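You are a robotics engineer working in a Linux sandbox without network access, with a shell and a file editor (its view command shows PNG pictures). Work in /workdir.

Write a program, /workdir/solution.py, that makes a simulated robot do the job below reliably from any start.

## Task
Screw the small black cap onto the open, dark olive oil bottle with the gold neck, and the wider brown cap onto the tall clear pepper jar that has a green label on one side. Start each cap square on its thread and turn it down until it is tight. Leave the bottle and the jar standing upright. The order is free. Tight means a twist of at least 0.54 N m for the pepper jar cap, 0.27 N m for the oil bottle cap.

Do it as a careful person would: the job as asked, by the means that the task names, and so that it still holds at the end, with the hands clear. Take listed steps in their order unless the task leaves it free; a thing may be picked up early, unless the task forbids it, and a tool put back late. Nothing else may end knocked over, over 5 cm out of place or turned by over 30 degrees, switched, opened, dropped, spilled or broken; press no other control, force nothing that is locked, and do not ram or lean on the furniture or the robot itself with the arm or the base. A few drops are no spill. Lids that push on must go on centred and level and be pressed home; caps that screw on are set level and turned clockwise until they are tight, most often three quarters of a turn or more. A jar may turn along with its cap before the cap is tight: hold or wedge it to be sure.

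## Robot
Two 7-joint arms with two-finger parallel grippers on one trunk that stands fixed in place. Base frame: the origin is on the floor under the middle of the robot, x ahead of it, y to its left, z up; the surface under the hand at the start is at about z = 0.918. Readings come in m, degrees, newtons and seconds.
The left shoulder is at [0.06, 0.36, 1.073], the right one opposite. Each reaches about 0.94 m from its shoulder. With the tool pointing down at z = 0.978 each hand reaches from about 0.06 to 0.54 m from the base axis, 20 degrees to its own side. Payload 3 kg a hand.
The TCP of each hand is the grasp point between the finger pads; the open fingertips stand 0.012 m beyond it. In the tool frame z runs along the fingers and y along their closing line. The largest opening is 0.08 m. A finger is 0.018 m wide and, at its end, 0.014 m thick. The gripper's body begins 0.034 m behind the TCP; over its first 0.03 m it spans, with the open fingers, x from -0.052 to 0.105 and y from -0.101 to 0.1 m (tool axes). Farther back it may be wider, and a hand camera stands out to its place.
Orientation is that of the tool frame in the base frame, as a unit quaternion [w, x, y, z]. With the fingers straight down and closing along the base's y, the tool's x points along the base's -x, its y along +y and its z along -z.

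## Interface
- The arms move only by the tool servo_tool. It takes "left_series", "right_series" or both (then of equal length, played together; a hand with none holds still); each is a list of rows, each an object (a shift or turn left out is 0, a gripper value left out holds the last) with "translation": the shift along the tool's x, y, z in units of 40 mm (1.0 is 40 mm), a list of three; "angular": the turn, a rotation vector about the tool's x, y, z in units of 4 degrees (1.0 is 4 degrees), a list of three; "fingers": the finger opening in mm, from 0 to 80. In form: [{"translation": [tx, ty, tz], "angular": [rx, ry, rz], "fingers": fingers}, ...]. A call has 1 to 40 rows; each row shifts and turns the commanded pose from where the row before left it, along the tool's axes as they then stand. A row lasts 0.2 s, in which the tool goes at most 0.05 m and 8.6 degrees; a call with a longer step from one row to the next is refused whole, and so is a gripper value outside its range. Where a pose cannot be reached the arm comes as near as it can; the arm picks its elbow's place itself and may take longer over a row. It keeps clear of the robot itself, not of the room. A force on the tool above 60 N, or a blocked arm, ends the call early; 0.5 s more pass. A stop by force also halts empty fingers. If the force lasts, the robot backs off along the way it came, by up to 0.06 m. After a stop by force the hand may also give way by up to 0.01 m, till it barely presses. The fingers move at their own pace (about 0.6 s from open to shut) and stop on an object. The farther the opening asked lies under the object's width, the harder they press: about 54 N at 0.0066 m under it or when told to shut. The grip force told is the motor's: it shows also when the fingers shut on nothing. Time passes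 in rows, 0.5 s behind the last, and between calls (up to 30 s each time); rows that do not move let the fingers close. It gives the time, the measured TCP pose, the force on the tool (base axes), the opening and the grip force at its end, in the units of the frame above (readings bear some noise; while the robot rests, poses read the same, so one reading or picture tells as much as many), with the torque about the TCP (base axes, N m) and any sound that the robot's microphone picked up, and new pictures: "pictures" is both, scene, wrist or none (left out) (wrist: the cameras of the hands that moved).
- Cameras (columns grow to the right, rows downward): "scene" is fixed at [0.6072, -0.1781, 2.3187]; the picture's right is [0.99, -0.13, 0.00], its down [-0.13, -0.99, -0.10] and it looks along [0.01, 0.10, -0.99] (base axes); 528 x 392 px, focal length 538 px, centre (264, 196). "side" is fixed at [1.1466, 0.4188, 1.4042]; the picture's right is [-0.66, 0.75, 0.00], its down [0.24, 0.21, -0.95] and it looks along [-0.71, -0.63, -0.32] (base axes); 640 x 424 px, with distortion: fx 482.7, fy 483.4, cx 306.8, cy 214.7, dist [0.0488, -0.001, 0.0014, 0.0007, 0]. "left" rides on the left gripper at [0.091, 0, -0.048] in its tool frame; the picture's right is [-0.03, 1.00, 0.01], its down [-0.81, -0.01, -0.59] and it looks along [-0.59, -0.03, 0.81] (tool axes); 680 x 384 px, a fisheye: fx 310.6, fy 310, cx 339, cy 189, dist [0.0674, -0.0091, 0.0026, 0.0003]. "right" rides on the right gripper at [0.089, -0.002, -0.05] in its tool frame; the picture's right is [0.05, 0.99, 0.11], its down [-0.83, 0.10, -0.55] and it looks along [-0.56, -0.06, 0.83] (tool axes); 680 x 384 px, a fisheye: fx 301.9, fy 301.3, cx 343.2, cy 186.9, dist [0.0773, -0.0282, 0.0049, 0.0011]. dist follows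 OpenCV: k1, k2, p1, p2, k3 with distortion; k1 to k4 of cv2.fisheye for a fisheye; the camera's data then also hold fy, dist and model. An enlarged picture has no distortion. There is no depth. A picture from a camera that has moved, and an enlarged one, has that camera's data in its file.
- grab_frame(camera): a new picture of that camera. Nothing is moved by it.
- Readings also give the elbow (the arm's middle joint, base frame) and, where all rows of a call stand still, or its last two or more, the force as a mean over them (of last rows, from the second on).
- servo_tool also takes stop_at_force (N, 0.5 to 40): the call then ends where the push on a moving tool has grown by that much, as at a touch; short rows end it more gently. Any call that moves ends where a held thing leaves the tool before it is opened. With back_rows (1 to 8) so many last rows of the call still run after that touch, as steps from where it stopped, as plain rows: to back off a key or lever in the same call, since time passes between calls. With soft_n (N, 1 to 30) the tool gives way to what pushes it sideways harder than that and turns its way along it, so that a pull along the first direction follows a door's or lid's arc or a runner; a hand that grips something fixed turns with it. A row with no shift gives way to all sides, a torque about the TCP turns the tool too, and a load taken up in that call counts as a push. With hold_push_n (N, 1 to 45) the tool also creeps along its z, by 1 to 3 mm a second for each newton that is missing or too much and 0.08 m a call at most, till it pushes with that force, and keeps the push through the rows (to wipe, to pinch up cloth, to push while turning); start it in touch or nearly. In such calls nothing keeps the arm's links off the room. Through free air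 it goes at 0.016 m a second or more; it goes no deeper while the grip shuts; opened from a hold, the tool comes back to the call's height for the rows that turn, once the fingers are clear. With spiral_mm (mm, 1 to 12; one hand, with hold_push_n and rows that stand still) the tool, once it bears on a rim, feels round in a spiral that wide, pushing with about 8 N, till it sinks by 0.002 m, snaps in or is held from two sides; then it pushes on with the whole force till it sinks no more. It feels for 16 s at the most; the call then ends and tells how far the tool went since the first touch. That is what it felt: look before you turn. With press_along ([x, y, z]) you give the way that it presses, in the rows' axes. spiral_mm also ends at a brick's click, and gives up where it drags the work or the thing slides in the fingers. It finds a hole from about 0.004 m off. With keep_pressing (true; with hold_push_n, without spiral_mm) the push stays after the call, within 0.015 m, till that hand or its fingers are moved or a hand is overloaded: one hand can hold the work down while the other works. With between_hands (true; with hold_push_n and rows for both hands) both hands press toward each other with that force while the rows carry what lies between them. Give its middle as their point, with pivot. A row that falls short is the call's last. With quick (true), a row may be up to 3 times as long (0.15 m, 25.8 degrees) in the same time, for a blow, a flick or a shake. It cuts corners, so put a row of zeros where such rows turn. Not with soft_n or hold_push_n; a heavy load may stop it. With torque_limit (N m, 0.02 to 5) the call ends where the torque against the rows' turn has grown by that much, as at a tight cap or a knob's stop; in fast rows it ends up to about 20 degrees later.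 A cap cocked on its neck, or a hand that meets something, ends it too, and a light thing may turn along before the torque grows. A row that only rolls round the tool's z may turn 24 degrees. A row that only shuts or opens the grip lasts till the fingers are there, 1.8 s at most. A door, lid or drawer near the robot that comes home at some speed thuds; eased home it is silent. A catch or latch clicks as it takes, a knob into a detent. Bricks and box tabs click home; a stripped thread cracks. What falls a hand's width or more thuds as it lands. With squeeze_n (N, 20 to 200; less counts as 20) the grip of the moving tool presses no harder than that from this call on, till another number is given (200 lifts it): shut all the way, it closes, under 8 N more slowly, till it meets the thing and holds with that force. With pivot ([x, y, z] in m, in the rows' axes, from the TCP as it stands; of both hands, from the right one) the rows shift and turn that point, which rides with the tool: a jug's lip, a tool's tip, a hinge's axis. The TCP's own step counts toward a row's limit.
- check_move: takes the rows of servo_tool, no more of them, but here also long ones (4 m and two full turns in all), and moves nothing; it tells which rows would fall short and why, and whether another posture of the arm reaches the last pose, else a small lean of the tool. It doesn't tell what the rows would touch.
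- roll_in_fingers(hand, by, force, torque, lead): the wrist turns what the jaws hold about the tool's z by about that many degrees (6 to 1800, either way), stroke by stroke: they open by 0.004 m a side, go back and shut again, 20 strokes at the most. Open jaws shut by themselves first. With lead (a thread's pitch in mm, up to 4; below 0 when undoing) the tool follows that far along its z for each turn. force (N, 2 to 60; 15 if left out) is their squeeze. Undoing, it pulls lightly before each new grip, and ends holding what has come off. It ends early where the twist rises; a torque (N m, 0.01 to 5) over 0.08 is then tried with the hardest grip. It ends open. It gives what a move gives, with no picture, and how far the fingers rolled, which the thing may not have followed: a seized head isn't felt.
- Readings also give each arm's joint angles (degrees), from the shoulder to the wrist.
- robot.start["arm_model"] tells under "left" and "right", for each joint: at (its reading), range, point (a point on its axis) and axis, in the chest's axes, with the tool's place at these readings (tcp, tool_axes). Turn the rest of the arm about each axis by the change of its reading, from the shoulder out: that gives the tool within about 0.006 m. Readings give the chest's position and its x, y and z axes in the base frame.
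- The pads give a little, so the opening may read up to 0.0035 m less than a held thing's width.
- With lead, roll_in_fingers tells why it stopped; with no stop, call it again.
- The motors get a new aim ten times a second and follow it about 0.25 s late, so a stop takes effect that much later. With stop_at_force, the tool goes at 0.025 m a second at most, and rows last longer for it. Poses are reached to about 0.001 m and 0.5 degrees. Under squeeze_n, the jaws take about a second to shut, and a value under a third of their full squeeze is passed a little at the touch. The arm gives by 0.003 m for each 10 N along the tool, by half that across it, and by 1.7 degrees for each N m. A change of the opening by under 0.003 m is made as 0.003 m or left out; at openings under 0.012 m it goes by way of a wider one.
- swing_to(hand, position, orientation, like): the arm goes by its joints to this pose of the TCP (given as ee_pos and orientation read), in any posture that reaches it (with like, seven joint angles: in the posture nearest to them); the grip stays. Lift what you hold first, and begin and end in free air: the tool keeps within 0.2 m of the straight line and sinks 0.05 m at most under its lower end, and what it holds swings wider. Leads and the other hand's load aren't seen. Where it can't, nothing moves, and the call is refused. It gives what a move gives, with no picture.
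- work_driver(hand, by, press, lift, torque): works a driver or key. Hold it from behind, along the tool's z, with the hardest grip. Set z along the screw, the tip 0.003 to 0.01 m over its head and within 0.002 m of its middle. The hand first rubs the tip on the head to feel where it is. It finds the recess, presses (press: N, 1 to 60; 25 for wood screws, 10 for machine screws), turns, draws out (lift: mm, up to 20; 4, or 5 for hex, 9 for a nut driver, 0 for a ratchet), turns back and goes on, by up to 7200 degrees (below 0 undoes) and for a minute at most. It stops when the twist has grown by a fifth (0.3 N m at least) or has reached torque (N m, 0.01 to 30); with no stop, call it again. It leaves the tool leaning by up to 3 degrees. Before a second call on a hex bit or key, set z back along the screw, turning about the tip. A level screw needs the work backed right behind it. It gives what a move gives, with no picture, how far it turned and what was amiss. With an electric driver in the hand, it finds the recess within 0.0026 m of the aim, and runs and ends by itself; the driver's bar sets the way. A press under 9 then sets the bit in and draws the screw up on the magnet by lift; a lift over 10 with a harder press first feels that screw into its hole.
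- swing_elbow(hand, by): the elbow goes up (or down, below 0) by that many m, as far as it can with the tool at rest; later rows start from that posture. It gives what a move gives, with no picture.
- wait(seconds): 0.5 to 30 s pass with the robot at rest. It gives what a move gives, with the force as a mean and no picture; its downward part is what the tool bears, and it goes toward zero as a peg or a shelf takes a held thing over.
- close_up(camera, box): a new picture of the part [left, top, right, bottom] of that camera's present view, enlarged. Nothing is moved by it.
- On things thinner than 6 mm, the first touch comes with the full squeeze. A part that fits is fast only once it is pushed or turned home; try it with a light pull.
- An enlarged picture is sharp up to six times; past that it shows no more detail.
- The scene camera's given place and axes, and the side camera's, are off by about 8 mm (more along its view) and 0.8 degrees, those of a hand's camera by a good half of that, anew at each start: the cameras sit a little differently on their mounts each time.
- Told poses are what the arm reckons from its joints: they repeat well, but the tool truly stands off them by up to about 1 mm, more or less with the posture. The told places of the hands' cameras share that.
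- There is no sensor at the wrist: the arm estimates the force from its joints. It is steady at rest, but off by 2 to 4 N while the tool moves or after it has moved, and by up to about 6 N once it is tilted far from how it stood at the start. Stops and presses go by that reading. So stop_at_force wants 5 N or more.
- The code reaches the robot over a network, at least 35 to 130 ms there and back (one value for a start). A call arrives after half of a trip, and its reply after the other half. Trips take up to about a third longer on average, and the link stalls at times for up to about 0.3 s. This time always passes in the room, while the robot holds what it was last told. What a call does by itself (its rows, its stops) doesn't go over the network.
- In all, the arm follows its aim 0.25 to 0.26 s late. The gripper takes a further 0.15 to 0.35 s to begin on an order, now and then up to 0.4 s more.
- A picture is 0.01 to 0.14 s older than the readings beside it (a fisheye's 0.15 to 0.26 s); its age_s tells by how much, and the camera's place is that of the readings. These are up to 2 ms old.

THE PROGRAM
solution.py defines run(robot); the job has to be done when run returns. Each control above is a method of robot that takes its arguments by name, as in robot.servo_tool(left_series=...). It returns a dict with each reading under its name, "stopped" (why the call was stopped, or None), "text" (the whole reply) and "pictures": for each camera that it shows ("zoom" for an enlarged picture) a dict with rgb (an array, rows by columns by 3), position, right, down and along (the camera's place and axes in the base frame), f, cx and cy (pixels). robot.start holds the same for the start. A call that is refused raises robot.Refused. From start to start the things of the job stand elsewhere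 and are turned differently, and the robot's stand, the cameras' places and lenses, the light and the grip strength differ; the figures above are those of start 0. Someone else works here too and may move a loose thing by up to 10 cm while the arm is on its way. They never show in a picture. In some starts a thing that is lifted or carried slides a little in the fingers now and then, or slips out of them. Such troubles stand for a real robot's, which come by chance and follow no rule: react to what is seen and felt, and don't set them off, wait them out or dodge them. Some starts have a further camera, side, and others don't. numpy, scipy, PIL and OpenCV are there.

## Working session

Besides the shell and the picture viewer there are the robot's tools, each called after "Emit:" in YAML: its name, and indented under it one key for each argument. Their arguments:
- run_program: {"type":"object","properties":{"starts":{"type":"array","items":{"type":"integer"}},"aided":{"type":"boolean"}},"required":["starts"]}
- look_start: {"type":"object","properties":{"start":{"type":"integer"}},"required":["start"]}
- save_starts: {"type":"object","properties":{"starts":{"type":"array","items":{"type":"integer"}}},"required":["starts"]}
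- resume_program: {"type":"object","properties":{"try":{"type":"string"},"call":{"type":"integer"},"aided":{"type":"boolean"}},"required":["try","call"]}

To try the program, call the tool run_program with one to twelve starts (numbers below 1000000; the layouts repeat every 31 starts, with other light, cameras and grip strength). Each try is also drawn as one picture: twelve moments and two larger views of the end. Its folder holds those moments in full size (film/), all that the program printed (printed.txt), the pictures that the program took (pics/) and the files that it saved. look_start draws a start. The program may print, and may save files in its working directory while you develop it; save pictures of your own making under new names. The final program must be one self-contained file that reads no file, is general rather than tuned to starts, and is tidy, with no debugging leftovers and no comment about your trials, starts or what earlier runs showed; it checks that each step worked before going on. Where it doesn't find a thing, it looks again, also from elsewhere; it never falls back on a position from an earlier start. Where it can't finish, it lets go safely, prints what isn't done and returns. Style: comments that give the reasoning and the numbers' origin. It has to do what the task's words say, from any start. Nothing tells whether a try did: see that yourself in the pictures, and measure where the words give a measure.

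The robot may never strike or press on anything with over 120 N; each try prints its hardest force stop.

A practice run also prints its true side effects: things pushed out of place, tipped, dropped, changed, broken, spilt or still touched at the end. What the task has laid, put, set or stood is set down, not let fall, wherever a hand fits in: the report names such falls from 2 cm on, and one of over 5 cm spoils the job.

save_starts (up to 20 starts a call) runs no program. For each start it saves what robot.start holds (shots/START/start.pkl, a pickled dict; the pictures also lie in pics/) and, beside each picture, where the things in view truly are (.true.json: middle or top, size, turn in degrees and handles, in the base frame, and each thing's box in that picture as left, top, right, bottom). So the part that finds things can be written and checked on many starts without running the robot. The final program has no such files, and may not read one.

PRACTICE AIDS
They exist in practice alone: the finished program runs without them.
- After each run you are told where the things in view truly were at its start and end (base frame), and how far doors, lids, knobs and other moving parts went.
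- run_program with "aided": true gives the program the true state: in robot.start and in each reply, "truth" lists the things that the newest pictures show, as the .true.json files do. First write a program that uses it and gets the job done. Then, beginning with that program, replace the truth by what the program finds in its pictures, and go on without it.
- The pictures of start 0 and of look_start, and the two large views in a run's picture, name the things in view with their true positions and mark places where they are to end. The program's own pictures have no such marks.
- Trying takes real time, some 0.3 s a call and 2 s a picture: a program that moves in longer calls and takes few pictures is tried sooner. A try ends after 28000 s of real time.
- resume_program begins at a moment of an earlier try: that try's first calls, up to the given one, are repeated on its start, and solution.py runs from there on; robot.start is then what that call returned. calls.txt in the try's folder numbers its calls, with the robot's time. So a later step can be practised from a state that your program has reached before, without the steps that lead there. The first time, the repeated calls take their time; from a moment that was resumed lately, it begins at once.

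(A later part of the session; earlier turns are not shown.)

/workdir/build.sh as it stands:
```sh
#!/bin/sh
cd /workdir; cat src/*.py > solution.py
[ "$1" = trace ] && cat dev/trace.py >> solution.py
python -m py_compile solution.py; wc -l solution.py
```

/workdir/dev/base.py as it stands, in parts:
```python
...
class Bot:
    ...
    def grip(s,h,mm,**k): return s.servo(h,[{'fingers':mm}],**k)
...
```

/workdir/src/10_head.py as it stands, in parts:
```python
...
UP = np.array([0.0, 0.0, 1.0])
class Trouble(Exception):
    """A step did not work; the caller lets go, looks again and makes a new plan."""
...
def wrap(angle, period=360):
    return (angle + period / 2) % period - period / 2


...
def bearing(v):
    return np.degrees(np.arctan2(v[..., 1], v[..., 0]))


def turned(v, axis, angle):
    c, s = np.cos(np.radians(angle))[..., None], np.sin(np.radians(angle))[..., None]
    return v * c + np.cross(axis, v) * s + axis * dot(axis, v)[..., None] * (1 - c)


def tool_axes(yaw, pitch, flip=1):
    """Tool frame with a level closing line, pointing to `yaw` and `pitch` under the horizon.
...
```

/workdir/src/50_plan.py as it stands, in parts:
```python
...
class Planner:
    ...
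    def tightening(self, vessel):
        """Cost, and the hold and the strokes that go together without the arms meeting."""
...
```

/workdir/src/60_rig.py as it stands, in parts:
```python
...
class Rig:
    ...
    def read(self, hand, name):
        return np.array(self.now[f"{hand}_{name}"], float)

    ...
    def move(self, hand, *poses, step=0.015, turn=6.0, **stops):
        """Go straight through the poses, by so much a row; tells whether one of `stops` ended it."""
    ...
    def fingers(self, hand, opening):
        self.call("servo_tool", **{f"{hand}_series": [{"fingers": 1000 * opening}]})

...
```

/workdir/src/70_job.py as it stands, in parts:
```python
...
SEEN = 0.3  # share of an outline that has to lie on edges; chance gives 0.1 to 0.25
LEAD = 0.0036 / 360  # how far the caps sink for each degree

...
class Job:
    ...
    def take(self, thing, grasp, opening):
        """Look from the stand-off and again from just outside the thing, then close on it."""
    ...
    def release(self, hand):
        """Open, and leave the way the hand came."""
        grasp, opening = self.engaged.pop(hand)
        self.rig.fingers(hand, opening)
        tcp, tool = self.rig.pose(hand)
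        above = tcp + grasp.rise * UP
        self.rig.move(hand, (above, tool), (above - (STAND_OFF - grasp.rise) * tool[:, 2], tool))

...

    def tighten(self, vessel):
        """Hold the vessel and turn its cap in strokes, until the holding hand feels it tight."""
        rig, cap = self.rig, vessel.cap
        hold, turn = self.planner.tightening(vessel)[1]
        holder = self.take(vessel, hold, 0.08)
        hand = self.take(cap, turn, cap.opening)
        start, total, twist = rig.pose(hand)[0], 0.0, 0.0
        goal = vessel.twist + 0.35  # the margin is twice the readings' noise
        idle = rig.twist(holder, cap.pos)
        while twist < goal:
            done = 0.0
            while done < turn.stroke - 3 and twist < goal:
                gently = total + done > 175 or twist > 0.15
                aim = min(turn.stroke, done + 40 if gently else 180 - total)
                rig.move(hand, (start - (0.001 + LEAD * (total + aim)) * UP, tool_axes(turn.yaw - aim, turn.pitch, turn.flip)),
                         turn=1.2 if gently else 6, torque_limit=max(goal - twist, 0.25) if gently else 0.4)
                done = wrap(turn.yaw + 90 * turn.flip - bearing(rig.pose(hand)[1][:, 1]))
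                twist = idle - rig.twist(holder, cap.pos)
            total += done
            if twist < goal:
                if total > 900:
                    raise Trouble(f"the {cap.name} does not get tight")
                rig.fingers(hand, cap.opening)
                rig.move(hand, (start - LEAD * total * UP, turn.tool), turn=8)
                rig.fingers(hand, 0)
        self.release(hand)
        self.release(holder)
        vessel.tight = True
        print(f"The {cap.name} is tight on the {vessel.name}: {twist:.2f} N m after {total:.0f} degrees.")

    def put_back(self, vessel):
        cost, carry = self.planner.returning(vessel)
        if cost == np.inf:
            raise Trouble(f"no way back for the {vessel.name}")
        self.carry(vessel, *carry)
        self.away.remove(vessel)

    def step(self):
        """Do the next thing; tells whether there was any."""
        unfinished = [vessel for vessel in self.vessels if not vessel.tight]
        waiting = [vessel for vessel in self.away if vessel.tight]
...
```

```bash
cd /workdir && sed 's/oF \[[^]]*\]//' runs/017_start2/log.txt | cut -c1-170 | sed -n '24,400p' | grep -v ' swing '
```

```text
  57 == TAKE black cap [l y120 p90 f-1 h0.017 c0.3 ] 0.054400000000000004
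  73   #15 t64 servo l 1  [0.5198 0.2    1.4803] yaw 105.1 F [-1.4, 1.5, -1.7] Tz -0.13  oTz 0.07 gap 0.0541 0.0   
  77 fit black cap 1 [0.6596 0.0978 0.9071] moved [ 0.5  1.1 -0. ] yaw 71.3 share 0.88 ERR [ 0.6  0.8 -0.9] yaw 120.3 tilt 0
  78   #20 t70 servo l 4  [0.6604 0.0973 0.9515] yaw 29.9 F [-1.6, 3.7, -1.0] Tz 0.05  oTz -0.05 gap 0.0541 0.1   
  79 fit black cap 1 [0.6599 0.0978 0.9071] moved [ 0.3  0.  -0. ] yaw 71.8 share 0.90 ERR [ 0.9  0.8 -0.9] yaw 120.8 tilt 0
  80   #23 t74 servo l 7 {'stop_at_force': 10} [0.6596 0.0973 0.9238] yaw 29.9 F [0.6, -0.5, -1.5] Tz 0.13  oTz -0.03 gap 0.0541 0.2   
  83   #24 t76 servo l 1  [0.6599 0.0967 0.9239] yaw 30.3 F [-0.1, 0.2, -0.8] Tz 0.1  oTz -0.01 gap 0.03 42.1   
  86   #25 t79 servo l 9  [0.6598 0.0971 1.0035] yaw 30.3 F [-1.4, 1.6, -2.2] Tz -0.04  oTz -0.05 gap 0.03 42.0   
  91 fit black cap 1 [ 0.4531 -0.0597  1.2176] moved [ 1.5  0.3 -0.2] yaw 22.7 share 0.79 ERR [ 1.1  1.3 -0.4] yaw 47.7 tilt 0
  91 fit oil bottle 1 [ 0.4531 -0.0602  0.9071] moved [ 0.7  1.  -0. ] yaw 136.1 share 0.71 ERR [ 1.1  0.8 -0.9] yaw 6.1 tilt 0
  93   #29 t84 servo l 4  [ 0.4523 -0.0613  1.1824] yaw 60.0 F [1.4, 3.4, 0.6] Tz 0.01  oTz -0.05 gap 0.03 42.0   
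  95 fit black cap 1 [ 0.4531 -0.0601  1.1655] moved [-0.1  0.2 -0.1] yaw -21.0 share 0.62 ERR [ 1.1  0.9 -0.5] yaw 4.0 tilt 0
  95 fit oil bottle 1 [ 0.4536 -0.0605  0.9071] moved [ 0.5 -0.4  0. ] yaw 116.1 share 0.69 ERR [ 1.6  0.5 -0.9] yaw -13.9 tilt 0
  96   #32 t86 servo l 3  [ 0.4527 -0.0619  1.1705] yaw 60.0 F [0.2, 0.6, -2.8] Tz 0.04  oTz -0.06 gap 0.03 41.8   
 100   #33 t89 servo l 11 {'stop_at_force': 6} [ 0.4528 -0.0618  1.1547] yaw 60.0 F [-0.9, 0.3, -2.0] Tz 0.15  oTz -0.07 gap 0.03 42.0  stopped in row 11 (left hand): the
 102   #34 t90 servo l 1  [ 0.4528 -0.0618  1.1546] yaw 60.0 F [-0.6, 0.2, -2.1] Tz 0.11  oTz -0.08 gap 0.0548 0.0   
 103   #35 t92 servo l 6  [ 0.453  -0.0623  1.2341] yaw 60.0 F [1.2, 0.7, -4.6] Tz -0.04  oTz -0.05 gap 0.0548 0.0   
 104 fit black cap 1 [ 0.4515 -0.0596  1.1376] moved [-2.1  0.9 -0. ] yaw 72.2 share 0.90 ERR [ 0.5  1.4 -0.4] yaw 97.2 tilt 0
 105 == TIGHTEN oil bottle
 105 == TAKE oil bottle [l y-105 p15 f1 h0.135 c0.4 ] 0.08
 106   #38 t96 servo l 1  [ 0.453  -0.0621  1.2342] yaw 60.0 F [1.0, 0.8, -4.5] Tz -0.03  oTz -0.07 gap 0.0799 0.1   
 113 fit oil bottle 1 [ 0.4529 -0.0595  0.9071] moved [-0.7  1.   0. ] yaw 69.6 share 0.72 ERR [ 1.9  1.5 -0.9] yaw -60.4 tilt 0
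 114   #45 t105 servo l 3  [ 0.4653 -0.0117  1.0544] yaw -14.7 F [-0.5, 1.8, -2.0] Tz 0.18  oTz 0.02 gap 0.0799 0.0   
 116 fit oil bottle 1 [ 0.453  -0.0596  0.9071] moved [ 0.  -0.1  0. ] yaw 72.6 share 0.80 ERR [ 2.   1.4 -0.9] yaw -57.4 tilt 0
 118   #48 t109 servo l 11 {'stop_at_force': 10} [ 0.4539 -0.0571  1.0426] yaw -14.9 F [-1.3, 0.8, -4.4] Tz 0.18  oTz -0.03 gap 0.0799 0.0   
 120   #49 t111 servo l 1  [ 0.454  -0.0568  1.0425] yaw -14.8 F [-1.4, 1.4, -3.7] Tz 0.45  oTz -0.02 gap 0.0512 41.8   
 120 == TAKE black cap [r y75 p90 f1 h0.017 c0.7 120.0] 0.054400000000000004
 121   #50 t112 servo r 1  [ 0.3641 -0.4138  1.4308] yaw 89.8 F [0.1, 0.4, -1.7] Tz -0.04  oTz 0.45 gap 0.0541 0.1   
 127 fit black cap 1 [ 0.4529 -0.0606  1.1376] moved [-0. -1. -0.] yaw 31.6 share 0.88 ERR [-0.1  1.4 -0.4] yaw 56.6 tilt 0
 129   #55 t118 servo r 4  [ 0.453  -0.0606  1.1828] yaw 164.9 F [1.0, 0.3, -0.9] Tz 0.14  oTz 0.35 gap 0.0541 0.1   
 131 fit black cap 1 [ 0.4529 -0.0601  1.1376] moved [-0.1  0.5  0. ] yaw 30.2 share 0.90 ERR [-0.1  0.9 -0.4] yaw 55.2 tilt 0
 134   #58 t121 servo r 7 {'stop_at_force': 10} [ 0.4537 -0.0605  1.1539] yaw 165.2 F [2.8, 1.4, -1.1] Tz 0.1  oTz 0.36 gap 0.0541 0.1   
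 136   #59 t123 servo r 1  [ 0.4534 -0.0602  1.1537] yaw 165.2 F [2.0, 1.6, -0.6] Tz 0.1  oTz 0.39 gap 0.03 42.3   
 145   #60 t128 servo r 21 {'torque_limit': 0.4} [ 0.4538 -0.0612  1.1523] yaw 44.8 F [2.1, -2.0, 0.9] Tz 0.08  oTz 0.4 gap 0.03 41.9   
 147   #61 t129 servo r 1  [ 0.4533 -0.0601  1.1524] yaw 45.2 F [1.3, 0.9, -0.8] Tz 0.06  oTz 0.35 gap 0.0548 0.2   
 151   #62 t132 servo r 15  [ 0.4533 -0.0599  1.152 ] yaw 164.9 F [1.4, 0.5, -0.6] Tz -0.02  oTz 0.17 gap 0.0548 0.0   
 154   #63 t134 servo r 1  [ 0.4533 -0.06    1.152 ] yaw 164.8 F [0.6, 0.5, -0.2] Tz -0.04  oTz 0.2 gap 0.0304 42.3   
 158   #64 t137 servo r 10 {'torque_limit': 0.4} [ 0.4537 -0.0603  1.1513] yaw 105.2 F [2.8, -0.8, 0.1] Tz 0.08  oTz 0.38 gap 0.0304 42.2   
 172   #65 t144 servo r 34 {'torque_limit': np.float64(0.62)} [ 0.4537 -0.0611  1.1507] yaw 65.0 F [2.0, -3.4, -0.1] Tz 0.09  oTz 0.14 gap 0.0304 42.3   
 180   #66 t148 servo r 17 {'torque_limit': np.float64(0.38)} [ 0.4534 -0.0613  1.1505] yaw 45.0 F [3.4, -1.9, -0.6] Tz 0.1  oTz 0.28 gap 0.0304 41.9   
 182   #67 t150 servo r 1  [ 0.4535 -0.0601  1.1507] yaw 45.0 F [1.0, 0.3, -0.8] Tz -0.01  oTz 0.41 gap 0.0541 0.1   
 187   #68 t153 servo r 16  [ 0.4535 -0.0602  1.1507] yaw 165.2 F [0.8, 0.2, 0.2] Tz 0.02  oTz 0.22 gap 0.0541 0.1   
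 190   #69 t155 servo r 1  [ 0.4534 -0.0602  1.1508] yaw 165.2 F [0.4, 0.8, 0.7] Tz 0.02  oTz 0.33 gap 0.03 42.0   
 204   #70 t162 servo r 34 {'torque_limit': np.float64(0.52)} [ 0.453  -0.0599  1.1504] yaw 134.0 F [1.2, -0.1, -1.2] Tz 0.15  oTz 0.22 gap 0.03 42.3  stopped in row 28 (
 207   #71 t164 servo r 34 {'torque_limit': np.float64(0.45)} [ 0.4526 -0.0596  1.1503] yaw 132.7 F [0.6, 0.2, 0.6] Tz 0.07  oTz 0.15 gap 0.03 41.3  stopped in row 4 (rig
 210   #72 t165 servo r 34 {'torque_limit': np.float64(0.38)} [ 0.4523 -0.0595  1.1503] yaw 131.5 F [0.0, 0.9, -0.6] Tz 0.1  oTz 0.29 gap 0.03 41.3  stopped in row 3 (rig
 212   #73 t166 servo r 34 {'torque_limit': np.float64(0.52)} [ 0.4521 -0.0595  1.1504] yaw 130.0 F [-0.2, 0.8, -0.6] Tz -0.01  oTz 0.24 gap 0.03 42.1  stopped in row 4 (
 215   #74 t168 servo r 34 {'torque_limit': np.float64(0.47)} [ 0.4517 -0.0595  1.1504] yaw 128.2 F [0.4, 1.1, -1.2] Tz 0.09  oTz 0.3 gap 0.03 42.2  stopped in row 4 (rig
 219   #75 t170 servo r 34 {'torque_limit': np.float64(0.53)} [ 0.4514 -0.0594  1.1505] yaw 125.4 F [1.0, 1.1, -1.1] Tz 0.13  oTz -0.03 gap 0.03 42.2  stopped in row 4 (r
 221   #76 t171 servo r 34 {'torque_limit': 0.25} [ 0.4511 -0.0593  1.1505] yaw 124.7 F [-0.4, 1.0, 0.1] Tz 0.08  oTz 0.18 gap 0.03 42.0  stopped in row 3 (right hand): t
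 223   #77 t172 servo r 34 {'torque_limit': np.float64(0.4)} [ 0.4512 -0.0597  1.1506] yaw 123.5 F [1.3, 0.3, 0.0] Tz 0.15  oTz 0.45 gap 0.03 42.1  stopped in row 3 (righ
 229   #78 t174 servo r 34 {'torque_limit': np.float64(0.68)} [ 0.4509 -0.0592  1.1504] yaw 119.4 F [0.6, -0.1, -0.3] Tz 0.21  oTz 0.18 gap 0.03 42.4  stopped in row 6 (r
 233   #79 t176 servo r 34 {'torque_limit': np.float64(0.41)} [ 0.4504 -0.0594  1.1503] yaw 118.0 F [1.9, 1.7, -0.1] Tz 0.14  oTz -0.07 gap 0.03 41.9  stopped in row 4 (r
 235   #80 t177 servo r 34 {'torque_limit': 0.25} [ 0.4504 -0.0591  1.1503] yaw 117.2 F [1.2, -0.3, -0.6] Tz 0.08  oTz 0.18 gap 0.03 41.4  stopped in row 3 (right hand): 
 239   #81 t178 servo r 34 {'torque_limit': np.float64(0.41)} [ 0.4501 -0.0591  1.1503] yaw 115.7 F [0.5, 1.5, -0.3] Tz 0.06  oTz -0.01 gap 0.03 42.3  stopped in row 4 (r
 241   #82 t179 servo r 34 {'torque_limit': 0.25} [ 0.45   -0.0592  1.1503] yaw 115.1 F [0.1, 1.1, -0.1] Tz 0.07  oTz 0.3 gap 0.03 42.5  stopped in row 3 (right hand): th
 246   #83 t181 servo r 34 {'torque_limit': np.float64(0.53)} [ 0.4499 -0.0594  1.1503] yaw 113.2 F [0.5, 1.4, -1.0] Tz 0.14  oTz 0.14 gap 0.03 42.1  stopped in row 4 (ri
 249   #84 t182 servo r 34 {'torque_limit': np.float64(0.36)} [ 0.4498 -0.0595  1.1501] yaw 111.7 F [1.3, 1.3, -0.3] Tz 0.17  oTz 0.27 gap 0.03 42.3  stopped in row 4 (ri
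 252   #85 t184 servo r 34 {'torque_limit': np.float64(0.5)} [ 0.4498 -0.059   1.1501] yaw 109.9 F [0.0, 0.9, 0.2] Tz 0.13  oTz 0.11 gap 0.03 41.9  stopped in row 4 (righ
 256   #86 t185 servo r 34 {'torque_limit': np.float64(0.33)} [ 0.4495 -0.0588  1.1502] yaw 109.1 F [1.4, 1.4, -1.0] Tz 0.15  oTz 0.14 gap 0.03 42.5  stopped in row 4 (ri
 259   #87 t186 servo r 34 {'torque_limit': np.float64(0.36)} [ 0.449  -0.0587  1.1502] yaw 107.7 F [0.3, 0.0, 0.2] Tz 0.17  oTz 0.13 gap 0.03 41.9  stopped in row 4 (rig
 262   #88 t187 servo r 34 {'torque_limit': np.float64(0.35)} [ 0.4494 -0.0582  1.1501] yaw 106.8 F [0.3, 0.5, -1.4] Tz 0.18  oTz 0.21 gap 0.03 42.2  stopped in row 3 (ri
 265   #89 t189 servo r 34 {'torque_limit': np.float64(0.44)} [ 0.4494 -0.0577  1.1501] yaw 105.5 F [0.4, 0.7, -1.5] Tz 0.14  oTz 0.17 gap 0.03 42.2  stopped in row 3 (ri
 268   #90 t190 servo r 34 {'torque_limit': np.float64(0.39)} [ 0.4491 -0.0575  1.15  ] yaw 104.0 F [0.4, 1.4, 0.2] Tz 0.2  oTz 0.13 gap 0.03 42.0  stopped in row 4 (righ
 271   #91 t191 servo r 34 {'torque_limit': np.float64(0.36)} [ 0.4488 -0.0576  1.1501] yaw 102.8 F [0.1, 0.4, 1.2] Tz 0.17  oTz 0.14 gap 0.03 41.7  stopped in row 4 (rig
 274   #92 t192 servo r 34 {'torque_limit': np.float64(0.37)} [ 0.4486 -0.0573  1.1501] yaw 102.0 F [2.0, 0.7, 0.6] Tz 0.17  oTz 0.32 gap 0.03 42.1  stopped in row 3 (rig
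 278   #93 t194 servo r 34 {'torque_limit': np.float64(0.55)} [ 0.4484 -0.0566  1.1499] yaw 100.5 F [1.2, 0.1, 1.2] Tz 0.22  oTz 0.23 gap 0.03 42.0  stopped in row 4 (rig
 281   #94 t195 servo r 34 {'torque_limit': np.float64(0.45)} [ 0.4481 -0.0564  1.1499] yaw 99.2 F [0.5, 1.6, 0.2] Tz 0.24  oTz -0.05 gap 0.03 41.9  stopped in row 4 (rig
 284   #95 t196 servo r 34 {'torque_limit': 0.25} [ 0.4477 -0.0561  1.1498] yaw 98.4 F [0.8, 0.0, -0.7] Tz 0.22  oTz -0.03 gap 0.03 41.7  stopped in row 3 (right hand): t
 287   #96 t198 servo r 34 {'torque_limit': 0.25} [ 0.4476 -0.056   1.1498] yaw 97.7 F [2.0, 1.8, -0.1] Tz 0.29  oTz 0.0 gap 0.03 42.2  stopped in row 3 (right hand): the
 289   #97 t199 servo r 34 {'torque_limit': 0.25} [ 0.4469 -0.0561  1.1501] yaw 97.4 F [1.1, 0.3, -0.3] Tz 0.1  oTz 0.23 gap 0.03 41.7  stopped in row 3 (right hand): the
 292   #98 t200 servo r 34 {'torque_limit': np.float64(0.47)} [ 0.4473 -0.0562  1.15  ] yaw 96.0 F [0.9, -0.3, -0.4] Tz 0.19  oTz 0.18 gap 0.03 42.1  stopped in row 3 (ri
 295   #99 t201 servo r 34 {'torque_limit': np.float64(0.4)} [ 0.4468 -0.056   1.15  ] yaw 95.0 F [1.9, 0.7, -0.8] Tz 0.1  oTz 0.43 gap 0.03 42.5  stopped in row 3 (right
 299   #100 t203 servo r 34 {'torque_limit': np.float64(0.66)} [ 0.4465 -0.0556  1.15  ] yaw 93.1 F [0.2, 1.7, 0.5] Tz 0.24  oTz 0.37 gap 0.03 41.5  stopped in row 4 (rig
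 302   #101 t204 servo r 34 {'torque_limit': np.float64(0.58)} [ 0.446  -0.0556  1.1499] yaw 91.5 F [0.3, 1.2, -0.9] Tz 0.27  oTz 0.08 gap 0.03 42.6  stopped in row 4 (ri
 305   #102 t205 servo r 34 {'torque_limit': np.float64(0.3)} [ 0.4464 -0.0552  1.1499] yaw 90.8 F [0.6, 1.4, -1.0] Tz 0.24  oTz 0.03 gap 0.03 41.8  stopped in row 3 (rig
 308   #103 t206 servo r 34 {'torque_limit': np.float64(0.25)} [ 0.4458 -0.0551  1.15  ] yaw 90.2 F [0.4, 1.4, -0.7] Tz 0.21  oTz 0.4 gap 0.03 42.1  stopped in row 3 (rig
 312   #104 t208 servo r 34 {'torque_limit': np.float64(0.62)} [ 0.4464 -0.055   1.1501] yaw 88.3 F [0.5, 0.6, -1.7] Tz 0.27  oTz -0.06 gap 0.03 42.3  stopped in row 4 (r
 315   #105 t209 servo r 34 {'torque_limit': 0.25} [ 0.4459 -0.0549  1.1502] yaw 87.8 F [1.5, 0.3, -0.2] Tz 0.06  oTz 0.18 gap 0.03 41.9  stopped in row 3 (right hand): t
 318   #106 t210 servo r 34 {'torque_limit': np.float64(0.42)} [ 0.4463 -0.0547  1.1501] yaw 86.6 F [1.3, 0.0, 0.4] Tz 0.21  oTz 0.21 gap 0.03 41.7  stopped in row 3 (rig
 321   #107 t212 servo r 34 {'torque_limit': np.float64(0.46)} [ 0.4454 -0.0547  1.1501] yaw 85.4 F [0.4, 0.7, -0.3] Tz 0.19  oTz 0.21 gap 0.03 41.6  stopped in row 4 (ri
 325   #108 t213 servo r 34 {'torque_limit': np.float64(0.43)} [ 0.4451 -0.0544  1.1501] yaw 84.2 F [2.7, 0.4, 0.1] Tz 0.18  oTz 0.14 gap 0.03 41.7  stopped in row 4 (rig
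 328   #109 t214 servo r 33 {'torque_limit': np.float64(0.38)} [ 0.4457 -0.0545  1.1501] yaw 83.1 F [0.9, 1.1, -1.9] Tz 0.1  oTz 0.26 gap 0.03 41.8  stopped in row 3 (rig
 332   #110 t216 servo r 32 {'torque_limit': np.float64(0.49)} [ 0.4459 -0.0537  1.15  ] yaw 81.7 F [1.2, 0.5, 0.1] Tz 0.23  oTz -0.08 gap 0.03 42.4  stopped in row 4 (ri
 336   #111 t217 servo r 31 {'torque_limit': 0.25} [ 0.4452 -0.0538  1.1501] yaw 81.1 F [0.3, 0.7, 0.7] Tz 0.09  oTz 0.34 gap 0.03 41.5  stopped in row 3 (right hand): th
 340   #112 t218 servo r 31 {'torque_limit': np.float64(0.57)} [ 0.4452 -0.0539  1.1501] yaw 80.0 F [1.2, 1.0, -0.3] Tz 0.15  oTz 0.23 gap 0.03 42.0  stopped in row 4 (ri
 343   #113 t219 servo r 30 {'torque_limit': np.float64(0.45)} [ 0.4454 -0.054   1.1501] yaw 78.6 F [0.1, 1.0, 0.4] Tz 0.19  oTz 0.01 gap 0.03 41.7  stopped in row 4 (rig
 346   #114 t220 servo r 29 {'torque_limit': 0.25} [ 0.4449 -0.0538  1.1501] yaw 78.1 F [0.5, 2.2, -0.4] Tz 0.04  oTz 0.25 gap 0.03 41.8  stopped in row 3 (right hand): t
 350   #115 t222 servo r 28 {'torque_limit': np.float64(0.48)} [ 0.4449 -0.0538  1.1501] yaw 76.7 F [1.9, 1.3, -0.8] Tz 0.13  oTz 0.24 gap 0.03 42.4  stopped in row 4 (ri
 353   #116 t223 servo r 27 {'torque_limit': np.float64(0.46)} [ 0.445  -0.0537  1.1501] yaw 75.7 F [0.4, 1.6, -0.1] Tz 0.12  oTz 0.19 gap 0.03 42.1  stopped in row 4 (ri
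 356   #117 t224 servo r 26 {'torque_limit': np.float64(0.43)} [ 0.4451 -0.0539  1.1502] yaw 74.9 F [0.1, 1.9, -1.5] Tz 0.13  oTz 0.3 gap 0.03 42.3  stopped in row 4 (rig
 359   #118 t226 servo r 26 {'torque_limit': np.float64(0.53)} [ 0.4451 -0.0539  1.1501] yaw 73.7 F [-0.5, 0.7, -0.9] Tz 0.13  oTz 0.19 gap 0.03 42.5  stopped in row 3 (r
 362   #119 t227 servo r 25 {'torque_limit': np.float64(0.41)} [ 0.4454 -0.0537  1.1502] yaw 72.6 F [0.7, 1.7, -0.5] Tz 0.24  oTz -0.08 gap 0.03 42.2  stopped in row 3 (r
 365   #120 t228 servo r 24 {'torque_limit': 0.25} [ 0.4456 -0.0536  1.1502] yaw 71.9 F [0.3, 2.1, -0.3] Tz 0.18  oTz -0.03 gap 0.03 42.4  stopped in row 3 (right hand): 
 368   #121 t229 servo r 23 {'torque_limit': 0.25} [ 0.4451 -0.0535  1.1502] yaw 71.3 F [0.9, 2.1, 0.1] Tz 0.22  oTz 0.21 gap 0.03 41.9  stopped in row 3 (right hand): th
 371   #122 t231 servo r 23 {'torque_limit': np.float64(0.45)} [ 0.445  -0.0525  1.1504] yaw 70.0 F [0.9, 0.6, -1.2] Tz 0.23  oTz 0.16 gap 0.03 42.2  stopped in row 4 (ri
 374   #123 t232 servo r 22 {'torque_limit': np.float64(0.4)} [ 0.4459 -0.0524  1.1504] yaw 69.1 F [0.4, 1.5, -1.5] Tz 0.23  oTz 0.27 gap 0.03 42.5  stopped in row 4 (rig
 378   #124 t233 servo r 21 {'torque_limit': np.float64(0.49)} [ 0.4462 -0.0521  1.1504] yaw 67.7 F [0.1, 0.8, -1.1] Tz 0.28  oTz 0.18 gap 0.03 42.1  stopped in row 4 (ri
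 381   #125 t234 servo r 20 {'torque_limit': np.float64(0.4)} [ 0.4464 -0.0526  1.1503] yaw 66.6 F [0.3, 2.0, -1.1] Tz 0.22  oTz 0.23 gap 0.03 42.2  stopped in row 3 (rig
 384   #126 t236 servo r 19 {'torque_limit': np.float64(0.46)} [ 0.4463 -0.0522  1.1503] yaw 65.1 F [0.8, 0.6, 0.0] Tz 0.21  oTz 0.19 gap 0.03 41.7  stopped in row 4 (rig
 387   #127 t237 servo r 18 {'torque_limit': np.float64(0.41)} [ 0.4464 -0.0521  1.1504] yaw 63.9 F [0.4, 0.7, -0.1] Tz 0.16  oTz 0.27 gap 0.0297 41.8  stopped in row 4 (
 391   #128 t239 servo r 17 {'torque_limit': np.float64(0.49)} [ 0.4463 -0.0523  1.1504] yaw 62.5 F [0.2, -0.1, -0.7] Tz 0.17  oTz 0.32 gap 0.0297 42.0  stopped in row 4 
 394   #129 t240 servo r 15 {'torque_limit': np.float64(0.54)} [ 0.4467 -0.0522  1.1504] yaw 61.2 F [1.6, 0.7, -1.5] Tz 0.12  oTz 0.25 gap 0.0297 42.0  stopped in row 4 (
 397   #130 t241 servo r 14 {'torque_limit': np.float64(0.47)} [ 0.4473 -0.0522  1.1502] yaw 59.7 F [1.8, 0.0, -1.4] Tz 0.17  oTz -0.04 gap 0.0297 42.0  stopped in row 4 
 400   #131 t242 servo r 13 {'torque_limit': 0.25} [ 0.4472 -0.0521  1.1502] yaw 59.0 F [0.5, 1.2, -1.2] Tz 0.14  oTz 0.39 gap 0.0297 42.3  stopped in row 3 (right hand):
 404   #132 t244 servo r 13 {'torque_limit': np.float64(0.61)} [ 0.4472 -0.0525  1.1502] yaw 57.2 F [1.5, 0.8, -1.1] Tz 0.23  oTz 0.32 gap 0.03 42.1  stopped in row 4 (ri
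 407   #133 t245 servo r 11 {'torque_limit': np.float64(0.54)} [ 0.4477 -0.0531  1.1504] yaw 55.8 F [0.0, 0.8, -0.2] Tz 0.28  oTz 0.02 gap 0.03 42.3  stopped in row 4 (ri
 409   #134 t246 servo r 10 {'torque_limit': np.float64(0.26)} [ 0.4476 -0.0532  1.1503] yaw 54.9 F [1.3, 0.8, -1.2] Tz 0.15  oTz 0.28 gap 0.03 42.2  stopped in row 3 (ri
 412   #135 t248 servo r 9 {'torque_limit': np.float64(0.51)} [ 0.4479 -0.0533  1.1503] yaw 53.8 F [1.3, 0.5, -0.5] Tz 0.19  oTz 0.14 gap 0.03 42.5  stopped in row 4 (rig
 415   #136 t249 servo r 8 {'torque_limit': np.float64(0.37)} [ 0.4481 -0.0535  1.1504] yaw 52.6 F [-1.2, 2.7, -0.2] Tz 0.2  oTz 0.14 gap 0.03 42.0  stopped in row 4 (rig
 418   #137 t250 servo r 7 {'torque_limit': np.float64(0.37)} [ 0.4486 -0.0536  1.1501] yaw 51.6 F [1.3, 0.9, -1.3] Tz 0.21  oTz 0.34 gap 0.03 42.1  stopped in row 4 (rig
 421   #138 t252 servo r 6 {'torque_limit': np.float64(0.57)} [ 0.4487 -0.0541  1.1502] yaw 50.5 F [1.1, 0.4, 0.3] Tz 0.15  oTz 0.1 gap 0.03 41.6  stopped in row 4 (right
 424   #139 t253 servo r 5 {'torque_limit': np.float64(0.33)} [ 0.4491 -0.0547  1.1504] yaw 49.6 F [0.2, 2.0, -0.1] Tz 0.14  oTz 0.09 gap 0.03 42.2  stopped in row 4 (rig
 427   #140 t254 servo r 5 {'torque_limit': np.float64(0.32)} [ 0.4494 -0.055   1.1505] yaw 49.2 F [0.5, 2.5, -1.3] Tz 0.2  oTz 0.12 gap 0.03 41.4  stopped in row 3 (righ
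 430   #141 t255 servo r 4 {'torque_limit': np.float64(0.35)} [ 0.4494 -0.0553  1.1504] yaw 48.5 F [0.0, 1.3, -1.7] Tz 0.1  oTz 0.36 gap 0.03 41.5  stopped in row 3 (righ
 433   #142 t257 servo r 4 {'torque_limit': np.float64(0.58)} [ 0.4508 -0.0557  1.1505] yaw 47.3 F [0.1, 1.7, 0.0] Tz 0.23  oTz 0.14 gap 0.03 41.9  stopped in row 4 (righ
 435   #143 t258 servo r 1  [ 0.4514 -0.0564  1.1505] yaw 46.9 F [1.6, 1.1, -1.5] Tz 0.04  oTz 0.36 gap 0.0548 0.0   
 439   #144 t262 servo r 15  [ 0.453  -0.0599  1.1507] yaw 165.5 F [0.5, 1.8, -1.2] Tz 0.01  oTz 0.27 gap 0.0548 0.1   
 442   #145 t263 servo r 1  [ 0.452  -0.0594  1.151 ] yaw 165.3 F [-0.5, 1.8, 0.4] Tz 0.06  oTz 0.33 gap 0.0304 42.6   
 445   #146 t264 servo r 34 {'torque_limit': np.float64(0.37)} [ 0.4517 -0.0592  1.151 ] yaw 164.4 F [0.4, 1.2, 0.8] Tz 0.12  oTz 0.2 gap 0.0304 41.6  stopped in row 3 (r
 448   #147 t266 servo r 34 {'torque_limit': np.float64(0.43)} [ 0.4514 -0.0586  1.1509] yaw 163.2 F [1.0, 1.4, -0.5] Tz 0.21  oTz 0.15 gap 0.0304 42.5  stopped in row 3 
 451   #148 t267 servo r 34 {'torque_limit': np.float64(0.39)} [ 0.451  -0.0584  1.1509] yaw 162.0 F [-0.4, 0.9, -1.2] Tz 0.21  oTz 0.37 gap 0.0304 42.1  stopped in row 4
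 455   #149 t268 servo r 34 {'torque_limit': np.float64(0.6)} [ 0.4509 -0.0581  1.151 ] yaw 160.2 F [0.0, 0.6, 0.7] Tz 0.16  oTz 0.16 gap 0.0304 42.0  stopped in row 4 (r
 459   #150 t270 servo r 34 {'torque_limit': np.float64(0.38)} [ 0.4505 -0.0576  1.1509] yaw 159.1 F [-0.1, 2.2, 0.0] Tz 0.16  oTz 0.28 gap 0.0304 41.7  stopped in row 3 
 463   #151 t271 servo r 34 {'torque_limit': np.float64(0.48)} [ 0.4497 -0.0574  1.151 ] yaw 157.7 F [0.9, 2.1, -0.9] Tz 0.09  oTz 0.05 gap 0.0304 41.9  stopped in row 4 
 466   #152 t272 servo r 34 {'torque_limit': np.float64(0.28)} [ 0.4495 -0.0574  1.151 ] yaw 156.9 F [1.1, 0.4, -1.0] Tz 0.18  oTz 0.22 gap 0.0304 42.3  stopped in row 3 
 469   #153 t274 servo r 34 {'torque_limit': np.float64(0.47)} [ 0.4491 -0.0571  1.151 ] yaw 155.7 F [-0.2, 1.2, -1.6] Tz 0.14  oTz 0.23 gap 0.0304 42.1  stopped in row 4
 472   #154 t275 servo r 34 {'torque_limit': np.float64(0.46)} [ 0.4486 -0.0566  1.151 ] yaw 154.3 F [0.4, 1.5, -1.1] Tz 0.16  oTz 0.09 gap 0.0304 41.7  stopped in row 4 
 474   #155 t276 servo r 34 {'torque_limit': np.float64(0.32)} [ 0.4482 -0.0559  1.1512] yaw 153.4 F [0.8, 2.0, -1.5] Tz 0.15  oTz -0.05 gap 0.0304 42.2  stopped in row 3
 477   #156 t277 servo r 34 {'torque_limit': 0.25} [ 0.4479 -0.0556  1.1512] yaw 152.9 F [-0.8, 1.3, -0.4] Tz 0.18  oTz 0.16 gap 0.0304 42.3  stopped in row 3 (right hand
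 480   #157 t278 servo r 34 {'torque_limit': np.float64(0.39)} [ 0.4472 -0.0552  1.1511] yaw 151.8 F [-0.1, 2.2, -1.0] Tz 0.08  oTz 0.18 gap 0.0304 42.2  stopped in row 4
 483   #158 t280 servo r 34 {'torque_limit': np.float64(0.4)} [ 0.4472 -0.0547  1.1514] yaw 150.7 F [2.1, 1.7, -0.6] Tz 0.17  oTz 0.28 gap 0.0304 41.7  stopped in row 3 (
 486   #159 t281 servo r 34 {'torque_limit': np.float64(0.51)} [ 0.4464 -0.0544  1.1512] yaw 149.1 F [-0.3, 0.5, -1.0] Tz 0.22  oTz 0.18 gap 0.0304 41.5  stopped in row 4
 490   #160 t282 servo r 34 {'torque_limit': np.float64(0.38)} [ 0.4462 -0.0537  1.1514] yaw 148.2 F [0.1, -0.1, 0.5] Tz 0.12  oTz 0.26 gap 0.0304 42.1  stopped in row 4 
 495   #161 t284 servo r 34 {'torque_limit': np.float64(0.46)} [ 0.4455 -0.053   1.1516] yaw 147.0 F [-0.3, 1.2, -1.1] Tz 0.23  oTz 0.02 gap 0.0304 42.0  stopped in row 3
 499   #162 t285 servo r 34 {'torque_limit': np.float64(0.27)} [ 0.4448 -0.0527  1.1514] yaw 146.1 F [-0.2, 1.8, -1.2] Tz 0.27  oTz 0.22 gap 0.0304 42.2  stopped in row 3
 503   #163 t286 servo r 34 {'torque_limit': np.float64(0.43)} [ 0.4443 -0.0516  1.1514] yaw 145.0 F [0.9, -0.7, -1.3] Tz 0.29  oTz 0.26 gap 0.0304 42.1  stopped in row 4
 508   #164 t287 servo r 34 {'torque_limit': np.float64(0.49)} [ 0.444  -0.0508  1.1515] yaw 143.7 F [-0.5, 2.3, 0.4] Tz 0.28  oTz -0.01 gap 0.0304 41.9  stopped in row 4
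 512   #165 t288 servo r 34 {'torque_limit': 0.25} [ 0.443  -0.0503  1.1514] yaw 143.1 F [0.4, 1.3, 0.4] Tz 0.16  oTz 0.05 gap 0.0304 41.7  stopped in row 3 (right hand):
 515   #166 t290 servo r 34 {'torque_limit': np.float64(0.28)} [ 0.4429 -0.0494  1.1513] yaw 142.5 F [0.6, 1.0, -0.4] Tz 0.1  oTz 0.13 gap 0.0304 41.2  stopped in row 3 (
 519   #167 t291 servo r 34 {'torque_limit': np.float64(0.35)} [ 0.4419 -0.0483  1.1517] yaw 141.3 F [-1.0, 0.0, -0.3] Tz 0.1  oTz 0.12 gap 0.0304 42.1  stopped in row 4 
 524   #168 t292 servo r 34 {'torque_limit': np.float64(0.33)} [ 0.4406 -0.0474  1.1514] yaw 140.4 F [0.2, 1.7, -1.5] Tz 0.12  oTz 0.02 gap 0.0304 42.1  stopped in row 3 
 528   #169 t293 servo r 34 {'torque_limit': 0.25} [ 0.4407 -0.0469  1.1516] yaw 140.2 F [-8.5, -3.8, -1.5] Tz 0.14  oTz 0.07 gap 0.0304 42.1  stopped in row 3 (right han
 533   #170 t294 servo r 34 {'torque_limit': np.float64(0.47)} [ 0.4362 -0.0484  1.1516] yaw 139.0 F [-3.2, -1.8, -0.3] Tz 0.2  oTz 0.06 gap 0.0304 41.9  stopped in row 4
 556   #171 t304 servo r 34 {'torque_limit': np.float64(0.34)} [ 0.4345 -0.0497  1.1514] yaw 138.5 F [-15.7, -6.6, 1.5] Tz 0.44  oTz -0.35 gap 0.0304 42.1   the left fore
 556 !! TROUBLE the right arm fell short
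 556 == LET_GO
 562   #172 t306 servo r 1  [ 0.435  -0.0496  1.1516] yaw 139.0 F [1.4, 0.5, -2.1] Tz 0.06  oTz 0.28 gap 0.0545 0.1   the left forearm leant on something, up to 27 N hard
 563   #173 t307 servo r 6  [ 0.435  -0.0495  1.1516] yaw 139.0 F [1.3, 0.4, -1.9] Tz 0.05  oTz 0.25 gap 0.0545 0.0   hardest press of base, trunk or arm so far: 42 N
 563 !! TROUBLE the right arm fell short
```

View /workdir/runs/017_start2/film.png

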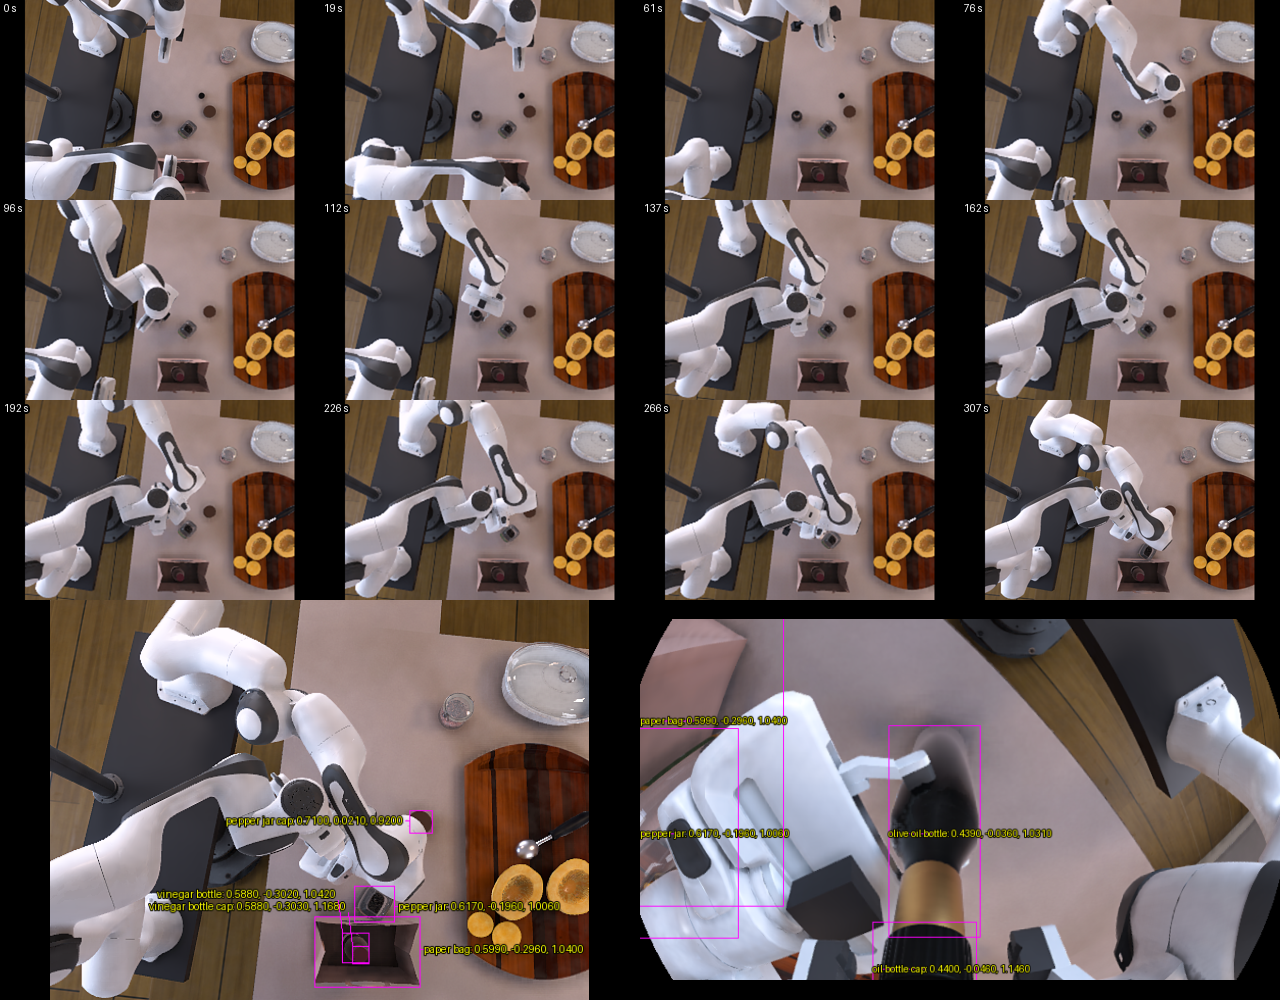

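```bash
cd /workdir && sed -n '69,73p' runs/017_start2/calls.txt | cut -c1-200; cat > solution.py <<'E'
import numpy as np
from scipy.spatial.transform import Rotation
def yaw(r,h):
    R=Rotation.from_quat(np.roll(r[h+'_orientation'],-1)).as_matrix(); return np.degrees(np.arctan2(R[1,1],R[0,1]))
def show(tag,r): print('%-6s yaw %.1f hy %.1f Tz %.2f hTz %.2f'%(tag,yaw(r,'right'),yaw(r,'left'),r['right_torque'][2],r['left_torque'][2]), r['left_ft_force'], r['stopped'] or '')
def run(robot):
    print(robot.start['text'][:250]); show('start',robot.start)
    for i in range(3): show('wait',robot.wait(seconds=1))
    for i in range(6):
        show('turn',robot.servo_tool(right_series=[{'angular':[0,0,1.2/4]}]))
        show('wait',robot.wait(seconds=1))
    show('wait',robot.wait(seconds=3))
    show('open',robot.servo_tool(right_series=[{'fingers':54}]))
    for i in range(3): show('wait',robot.wait(seconds=1))
E
```

```text
69 155.2 s servo_tool
70 162.4 s servo_tool
71 163.7 s servo_tool
72 165.0 s servo_tool
73 166.3 s servo_tool
```

Emit:
resume_program:
  try: "017_start2"
  call: 70

```text
start 2: the program ran to its end; ended at 192 s after 20 calls; force stops 0; side effects: oil bottle is still touched; picture: runs/018_start2/film.png
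truly, at the start (base frame, m): olive oil bottle middle [0.452, -0.061, 1.029], turned 130.0 degrees; pepper jar middle [0.603, -0.095, 1.006], turned -32.0 degrees; vinegar bottle cap middle [0.588, -0.303, 1.168], turned -156.0 degrees; paper bag middle [0.599, -0.296, 1.04]; vinegar bottle middle [0.588, -0.302, 1.042], turned -156.0 degrees; paper towel roll middle [0.491, -0.62, 1.085], turned -160.0 degrees
truly, at the end (base frame, m): olive oil bottle middle [0.452, -0.061, 1.029], turned 128.0 degrees; pepper jar middle [0.603, -0.095, 1.006], turned -32.0 degrees; oil bottle cap middle [0.452, -0.061, 1.145], turned 63.0 degrees; vinegar bottle cap middle [0.588, -0.303, 1.168], turned -156.0 degrees; paper bag middle [0.599, -0.296, 1.04]; vinegar bottle middle [0.588, -0.302, 1.042], turned -156.0 degrees; pepper jar cap middle [0.71, 0.021, 0.92], turned -62.0 degrees; salt jar clasp middle [0.728, 0.291, 0.993], turned to 0.0 degrees (shut 0.0, open 100.0)
truly, parts that move: salt jar clasp turns from 0 (shut) to 100 (open) degrees: 0 at the start, 0 to 0 on the way, 0 at the end; salt jar lid turns from 0 (shut) to 125 (open) degrees: -0 at the start, -0 to -0 on the way, -0 at the end
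t: 162.4
left_ee_pos: [0.4536, -0.0564, 1.0424]
left_orientation: [0.368, 0.636, 0.476, -0.484]
left_ft_force: [-1.9, 0.1, -0.7]
left_torque: [-0.24, -0.13, 0.22]
left_finger_gap: 0.0512
left_gripper_force: 42.1
left_joint angles: [-29.8, 13.9, 62.9,
start  yaw 134.0 hy -16.1 Tz 0.15 hTz 0.22 [-1.9, 0.1, -0.7] stopped in row 28 (right hand): the torque grew by the amount asked; the commanded pose is now the measured one
wait   yaw 134.0 hy -16.1 Tz 0.19 hTz 0.19 [-0.9, 0.3, -0.9] 
wait   yaw 134.2 hy -16.1 Tz 0.23 hTz 0.17 [-1.0, 0.1, -1.0] 
wait   yaw 134.3 hy -16.1 Tz 0.27 hTz 0.13 [-1.3, 0.4, -0.7] 
turn   yaw 133.6 hy -16.6 Tz 0.46 hTz -0.07 [-1.1, 1.4, -0.7] 
wait   yaw 133.4 hy -16.4 Tz 0.38 hTz 0.00 [-1.2, 1.4, -1.1] 
turn   yaw 132.3 hy -16.8 Tz 0.54 hTz -0.17 [-1.4, 1.5, -1.3] 
wait   yaw 132.1 hy -16.6 Tz 0.45 hTz -0.11 [-1.7, 1.5, -1.2] 
turn   yaw 131.4 hy -16.7 Tz 0.63 hTz -0.33 [-1.6, 2.6, -1.3] 
wait   yaw 131.4 hy -16.9 Tz 0.59 hTz -0.26 [-1.8, 2.1, -1.8] 
turn   yaw 130.2 hy -16.8 Tz 0.63 hTz -0.33 [-1.9, 1.9, -1.6] 
wait   yaw 130.0 hy -16.7 Tz 0.55 hTz -0.30 [-2.1, 1.9, -2.0] 
turn   yaw 129.2 hy -16.9 Tz 0.61 hTz -0.35 [-1.8, 1.8, -1.9] 
wait   yaw 129.0 hy -16.7 Tz 0.54 hTz -0.31 [-1.8, 1.9, -1.9] 
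turn   yaw 128.2 hy -16.9 Tz 0.69 hTz -0.38 [-1.5, 1.4, -2.0] 
wait   yaw 128.1 hy -17.0 Tz 0.64 hTz -0.37 [-1.6, 1.7, -2.0] 
wait   yaw 127.8 hy -16.7 Tz 0.47 hTz -0.20 [-1.7, 1.6, -2.7] 
open   yaw 126.7 hy -15.8 Tz -0.02 hTz 0.31 [-1.3, 1.5, -2.6] 
wait   yaw 126.8 hy -15.8 Tz 0.01 hTz 0.29 [-1.1, 1.2, -2.6] 
wait   yaw 126.8 hy -15.8 Tz 0.01 hTz 0.31 [-1.4, 1.5, -2.7] 
wait   yaw 126.8 hy -15.8 Tz 0.01 hTz 0.28 [-1.2, 1.4, -2.6]
```

```bash
cd /workdir && python - <<'E'
p='src/70_job.py'; s=open(p).read()
old=s[s.index("    def tighten(self, vessel):"):s.index("    def put_back(self, vessel):")]
new='''    def tighten(self, vessel):
        """Hold the vessel, run its cap down in strokes, and pull it tight with a fresh grip."""
        rig, cap = self.rig, vessel.cap
        hold, turn = self.planner.tightening(vessel)[1]
        holder = self.take(vessel, hold, 0.08)
        hand = self.take(cap, turn, cap.opening)
        start, total, snug = rig.pose(hand)[0], 0.0, False

        def pose(angle):
            return start - LEAD * min(total + angle, THREAD) * UP, tool_axes(turn.yaw - angle, turn.pitch, turn.flip)

        def load():
            return (rig.twist(hand, cap.pos) - rig.twist(holder, cap.pos)) / 2

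        for _ in range(6 + int(2 * THREAD / turn.stroke)):
            idle, stopped = load(), False
            if snug:  # plain rows, since a stop slackens both arms; each adds about 0.17 N m
                for _ in range(12):
                    tcp, tool = rig.pose(hand)
                    rig.move(hand, (tcp, turned(tool.T, UP, -1.2).T))
                    if load() - idle > 2 * vessel.twist:
                        break
            else:  # slowly where the thread may end: a stop takes 0.25 s
                brisk = np.clip(THREAD - 50 - total, 0, turn.stroke)
                if brisk > 0:
                    stopped = rig.move(hand, pose(brisk), torque_limit=0.4)
                if brisk < turn.stroke and not stopped:
                    stopped = rig.move(hand, pose(turn.stroke), turn=1.5, torque_limit=vessel.twist + 0.1)
            total += wrap(turn.yaw + 90 * turn.flip - bearing(rig.pose(hand)[1][:, 1]))
            # What the torque drops by as the fingers open is free of the readings' offsets.
            twist = load()
            rig.fingers(hand, cap.opening)
            twist -= load()
            print(f"stroke: total {total:.0f} twist {twist:.2f} stopped {stopped} snug {snug}")
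            if snug and twist > vessel.twist + 0.12:  # three times the noise
                break
            snug = stopped or twist > vessel.twist
            rig.move(hand, pose(0), turn=8)
            rig.fingers(hand, 0)
        else:
            raise Trouble(f"the {cap.name} does not get tight")
        self.release(hand)
        self.release(holder)
        vessel.tight = True
        print(f"The {cap.name} is tight on the {vessel.name}: {twist:.2f} N m after {total:.0f} degrees.")

'''
s=s.replace(old,new).replace("LEAD = 0.0036 / 360  # how far the caps sink for each degree","THREAD = 270  # degrees from the thread's start to its end, as the task has it\nLEAD = 0.0036 / 360  # how far the caps sink for each degree")
open(p,'w').write(s)
E
./build.sh trace
cat > dev/lg.sh <<'E'
#!/bin/bash
# brief log: steps, troubles, fits
grep -E '==|!!|fit|locate|stopped|leant|crack|thud|left the' runs/$1/log.txt | sed 's/oF \[[^]]*\]//; s/np.float64//' | cut -c1-${2:-150}
E
chmod +x dev/lg.sh
```

```text
1420 solution.py
```

Emit:
run_program:
  starts: [2]
  aided: true

```text
start 2: the program ran to its end; ended at 240 s after 110 calls; force stops 0; side effects: none; picture: runs/019_start2/film.png
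truly, at the start (base frame, m): olive oil bottle middle [0.452, -0.061, 1.029], turned 130.0 degrees; pepper jar middle [0.603, -0.095, 1.006], turned -32.0 degrees; vinegar bottle cap middle [0.588, -0.303, 1.168], turned -156.0 degrees; paper bag middle [0.599, -0.296, 1.04]; vinegar bottle middle [0.588, -0.302, 1.042], turned -156.0 degrees; paper towel roll middle [0.491, -0.62, 1.085], turned -160.0 degrees
truly, at the end (base frame, m): olive oil bottle middle [0.452, -0.061, 1.029], turned 130.0 degrees; pepper jar middle [0.604, -0.096, 1.006], turned -32.0 degrees; vinegar bottle cap middle [0.588, -0.303, 1.168], turned -156.0 degrees; paper towel roll middle [0.491, -0.62, 1.085], turned -160.0 degrees
truly, parts that move: salt jar clasp turns from 0 (shut) to 100 (open) degrees: 0 at the start, 0 to 0 on the way, 0 at the end; salt jar lid turns from 0 (shut) to 125 (open) degrees: -0 at the start, -0 to -0 on the way, -0 at the end
Trouble: the black cap did not go over the neck
Trouble: the black cap is no longer where it was
Trouble: the pepper jar is no longer where it was
calls 110 real 276
```

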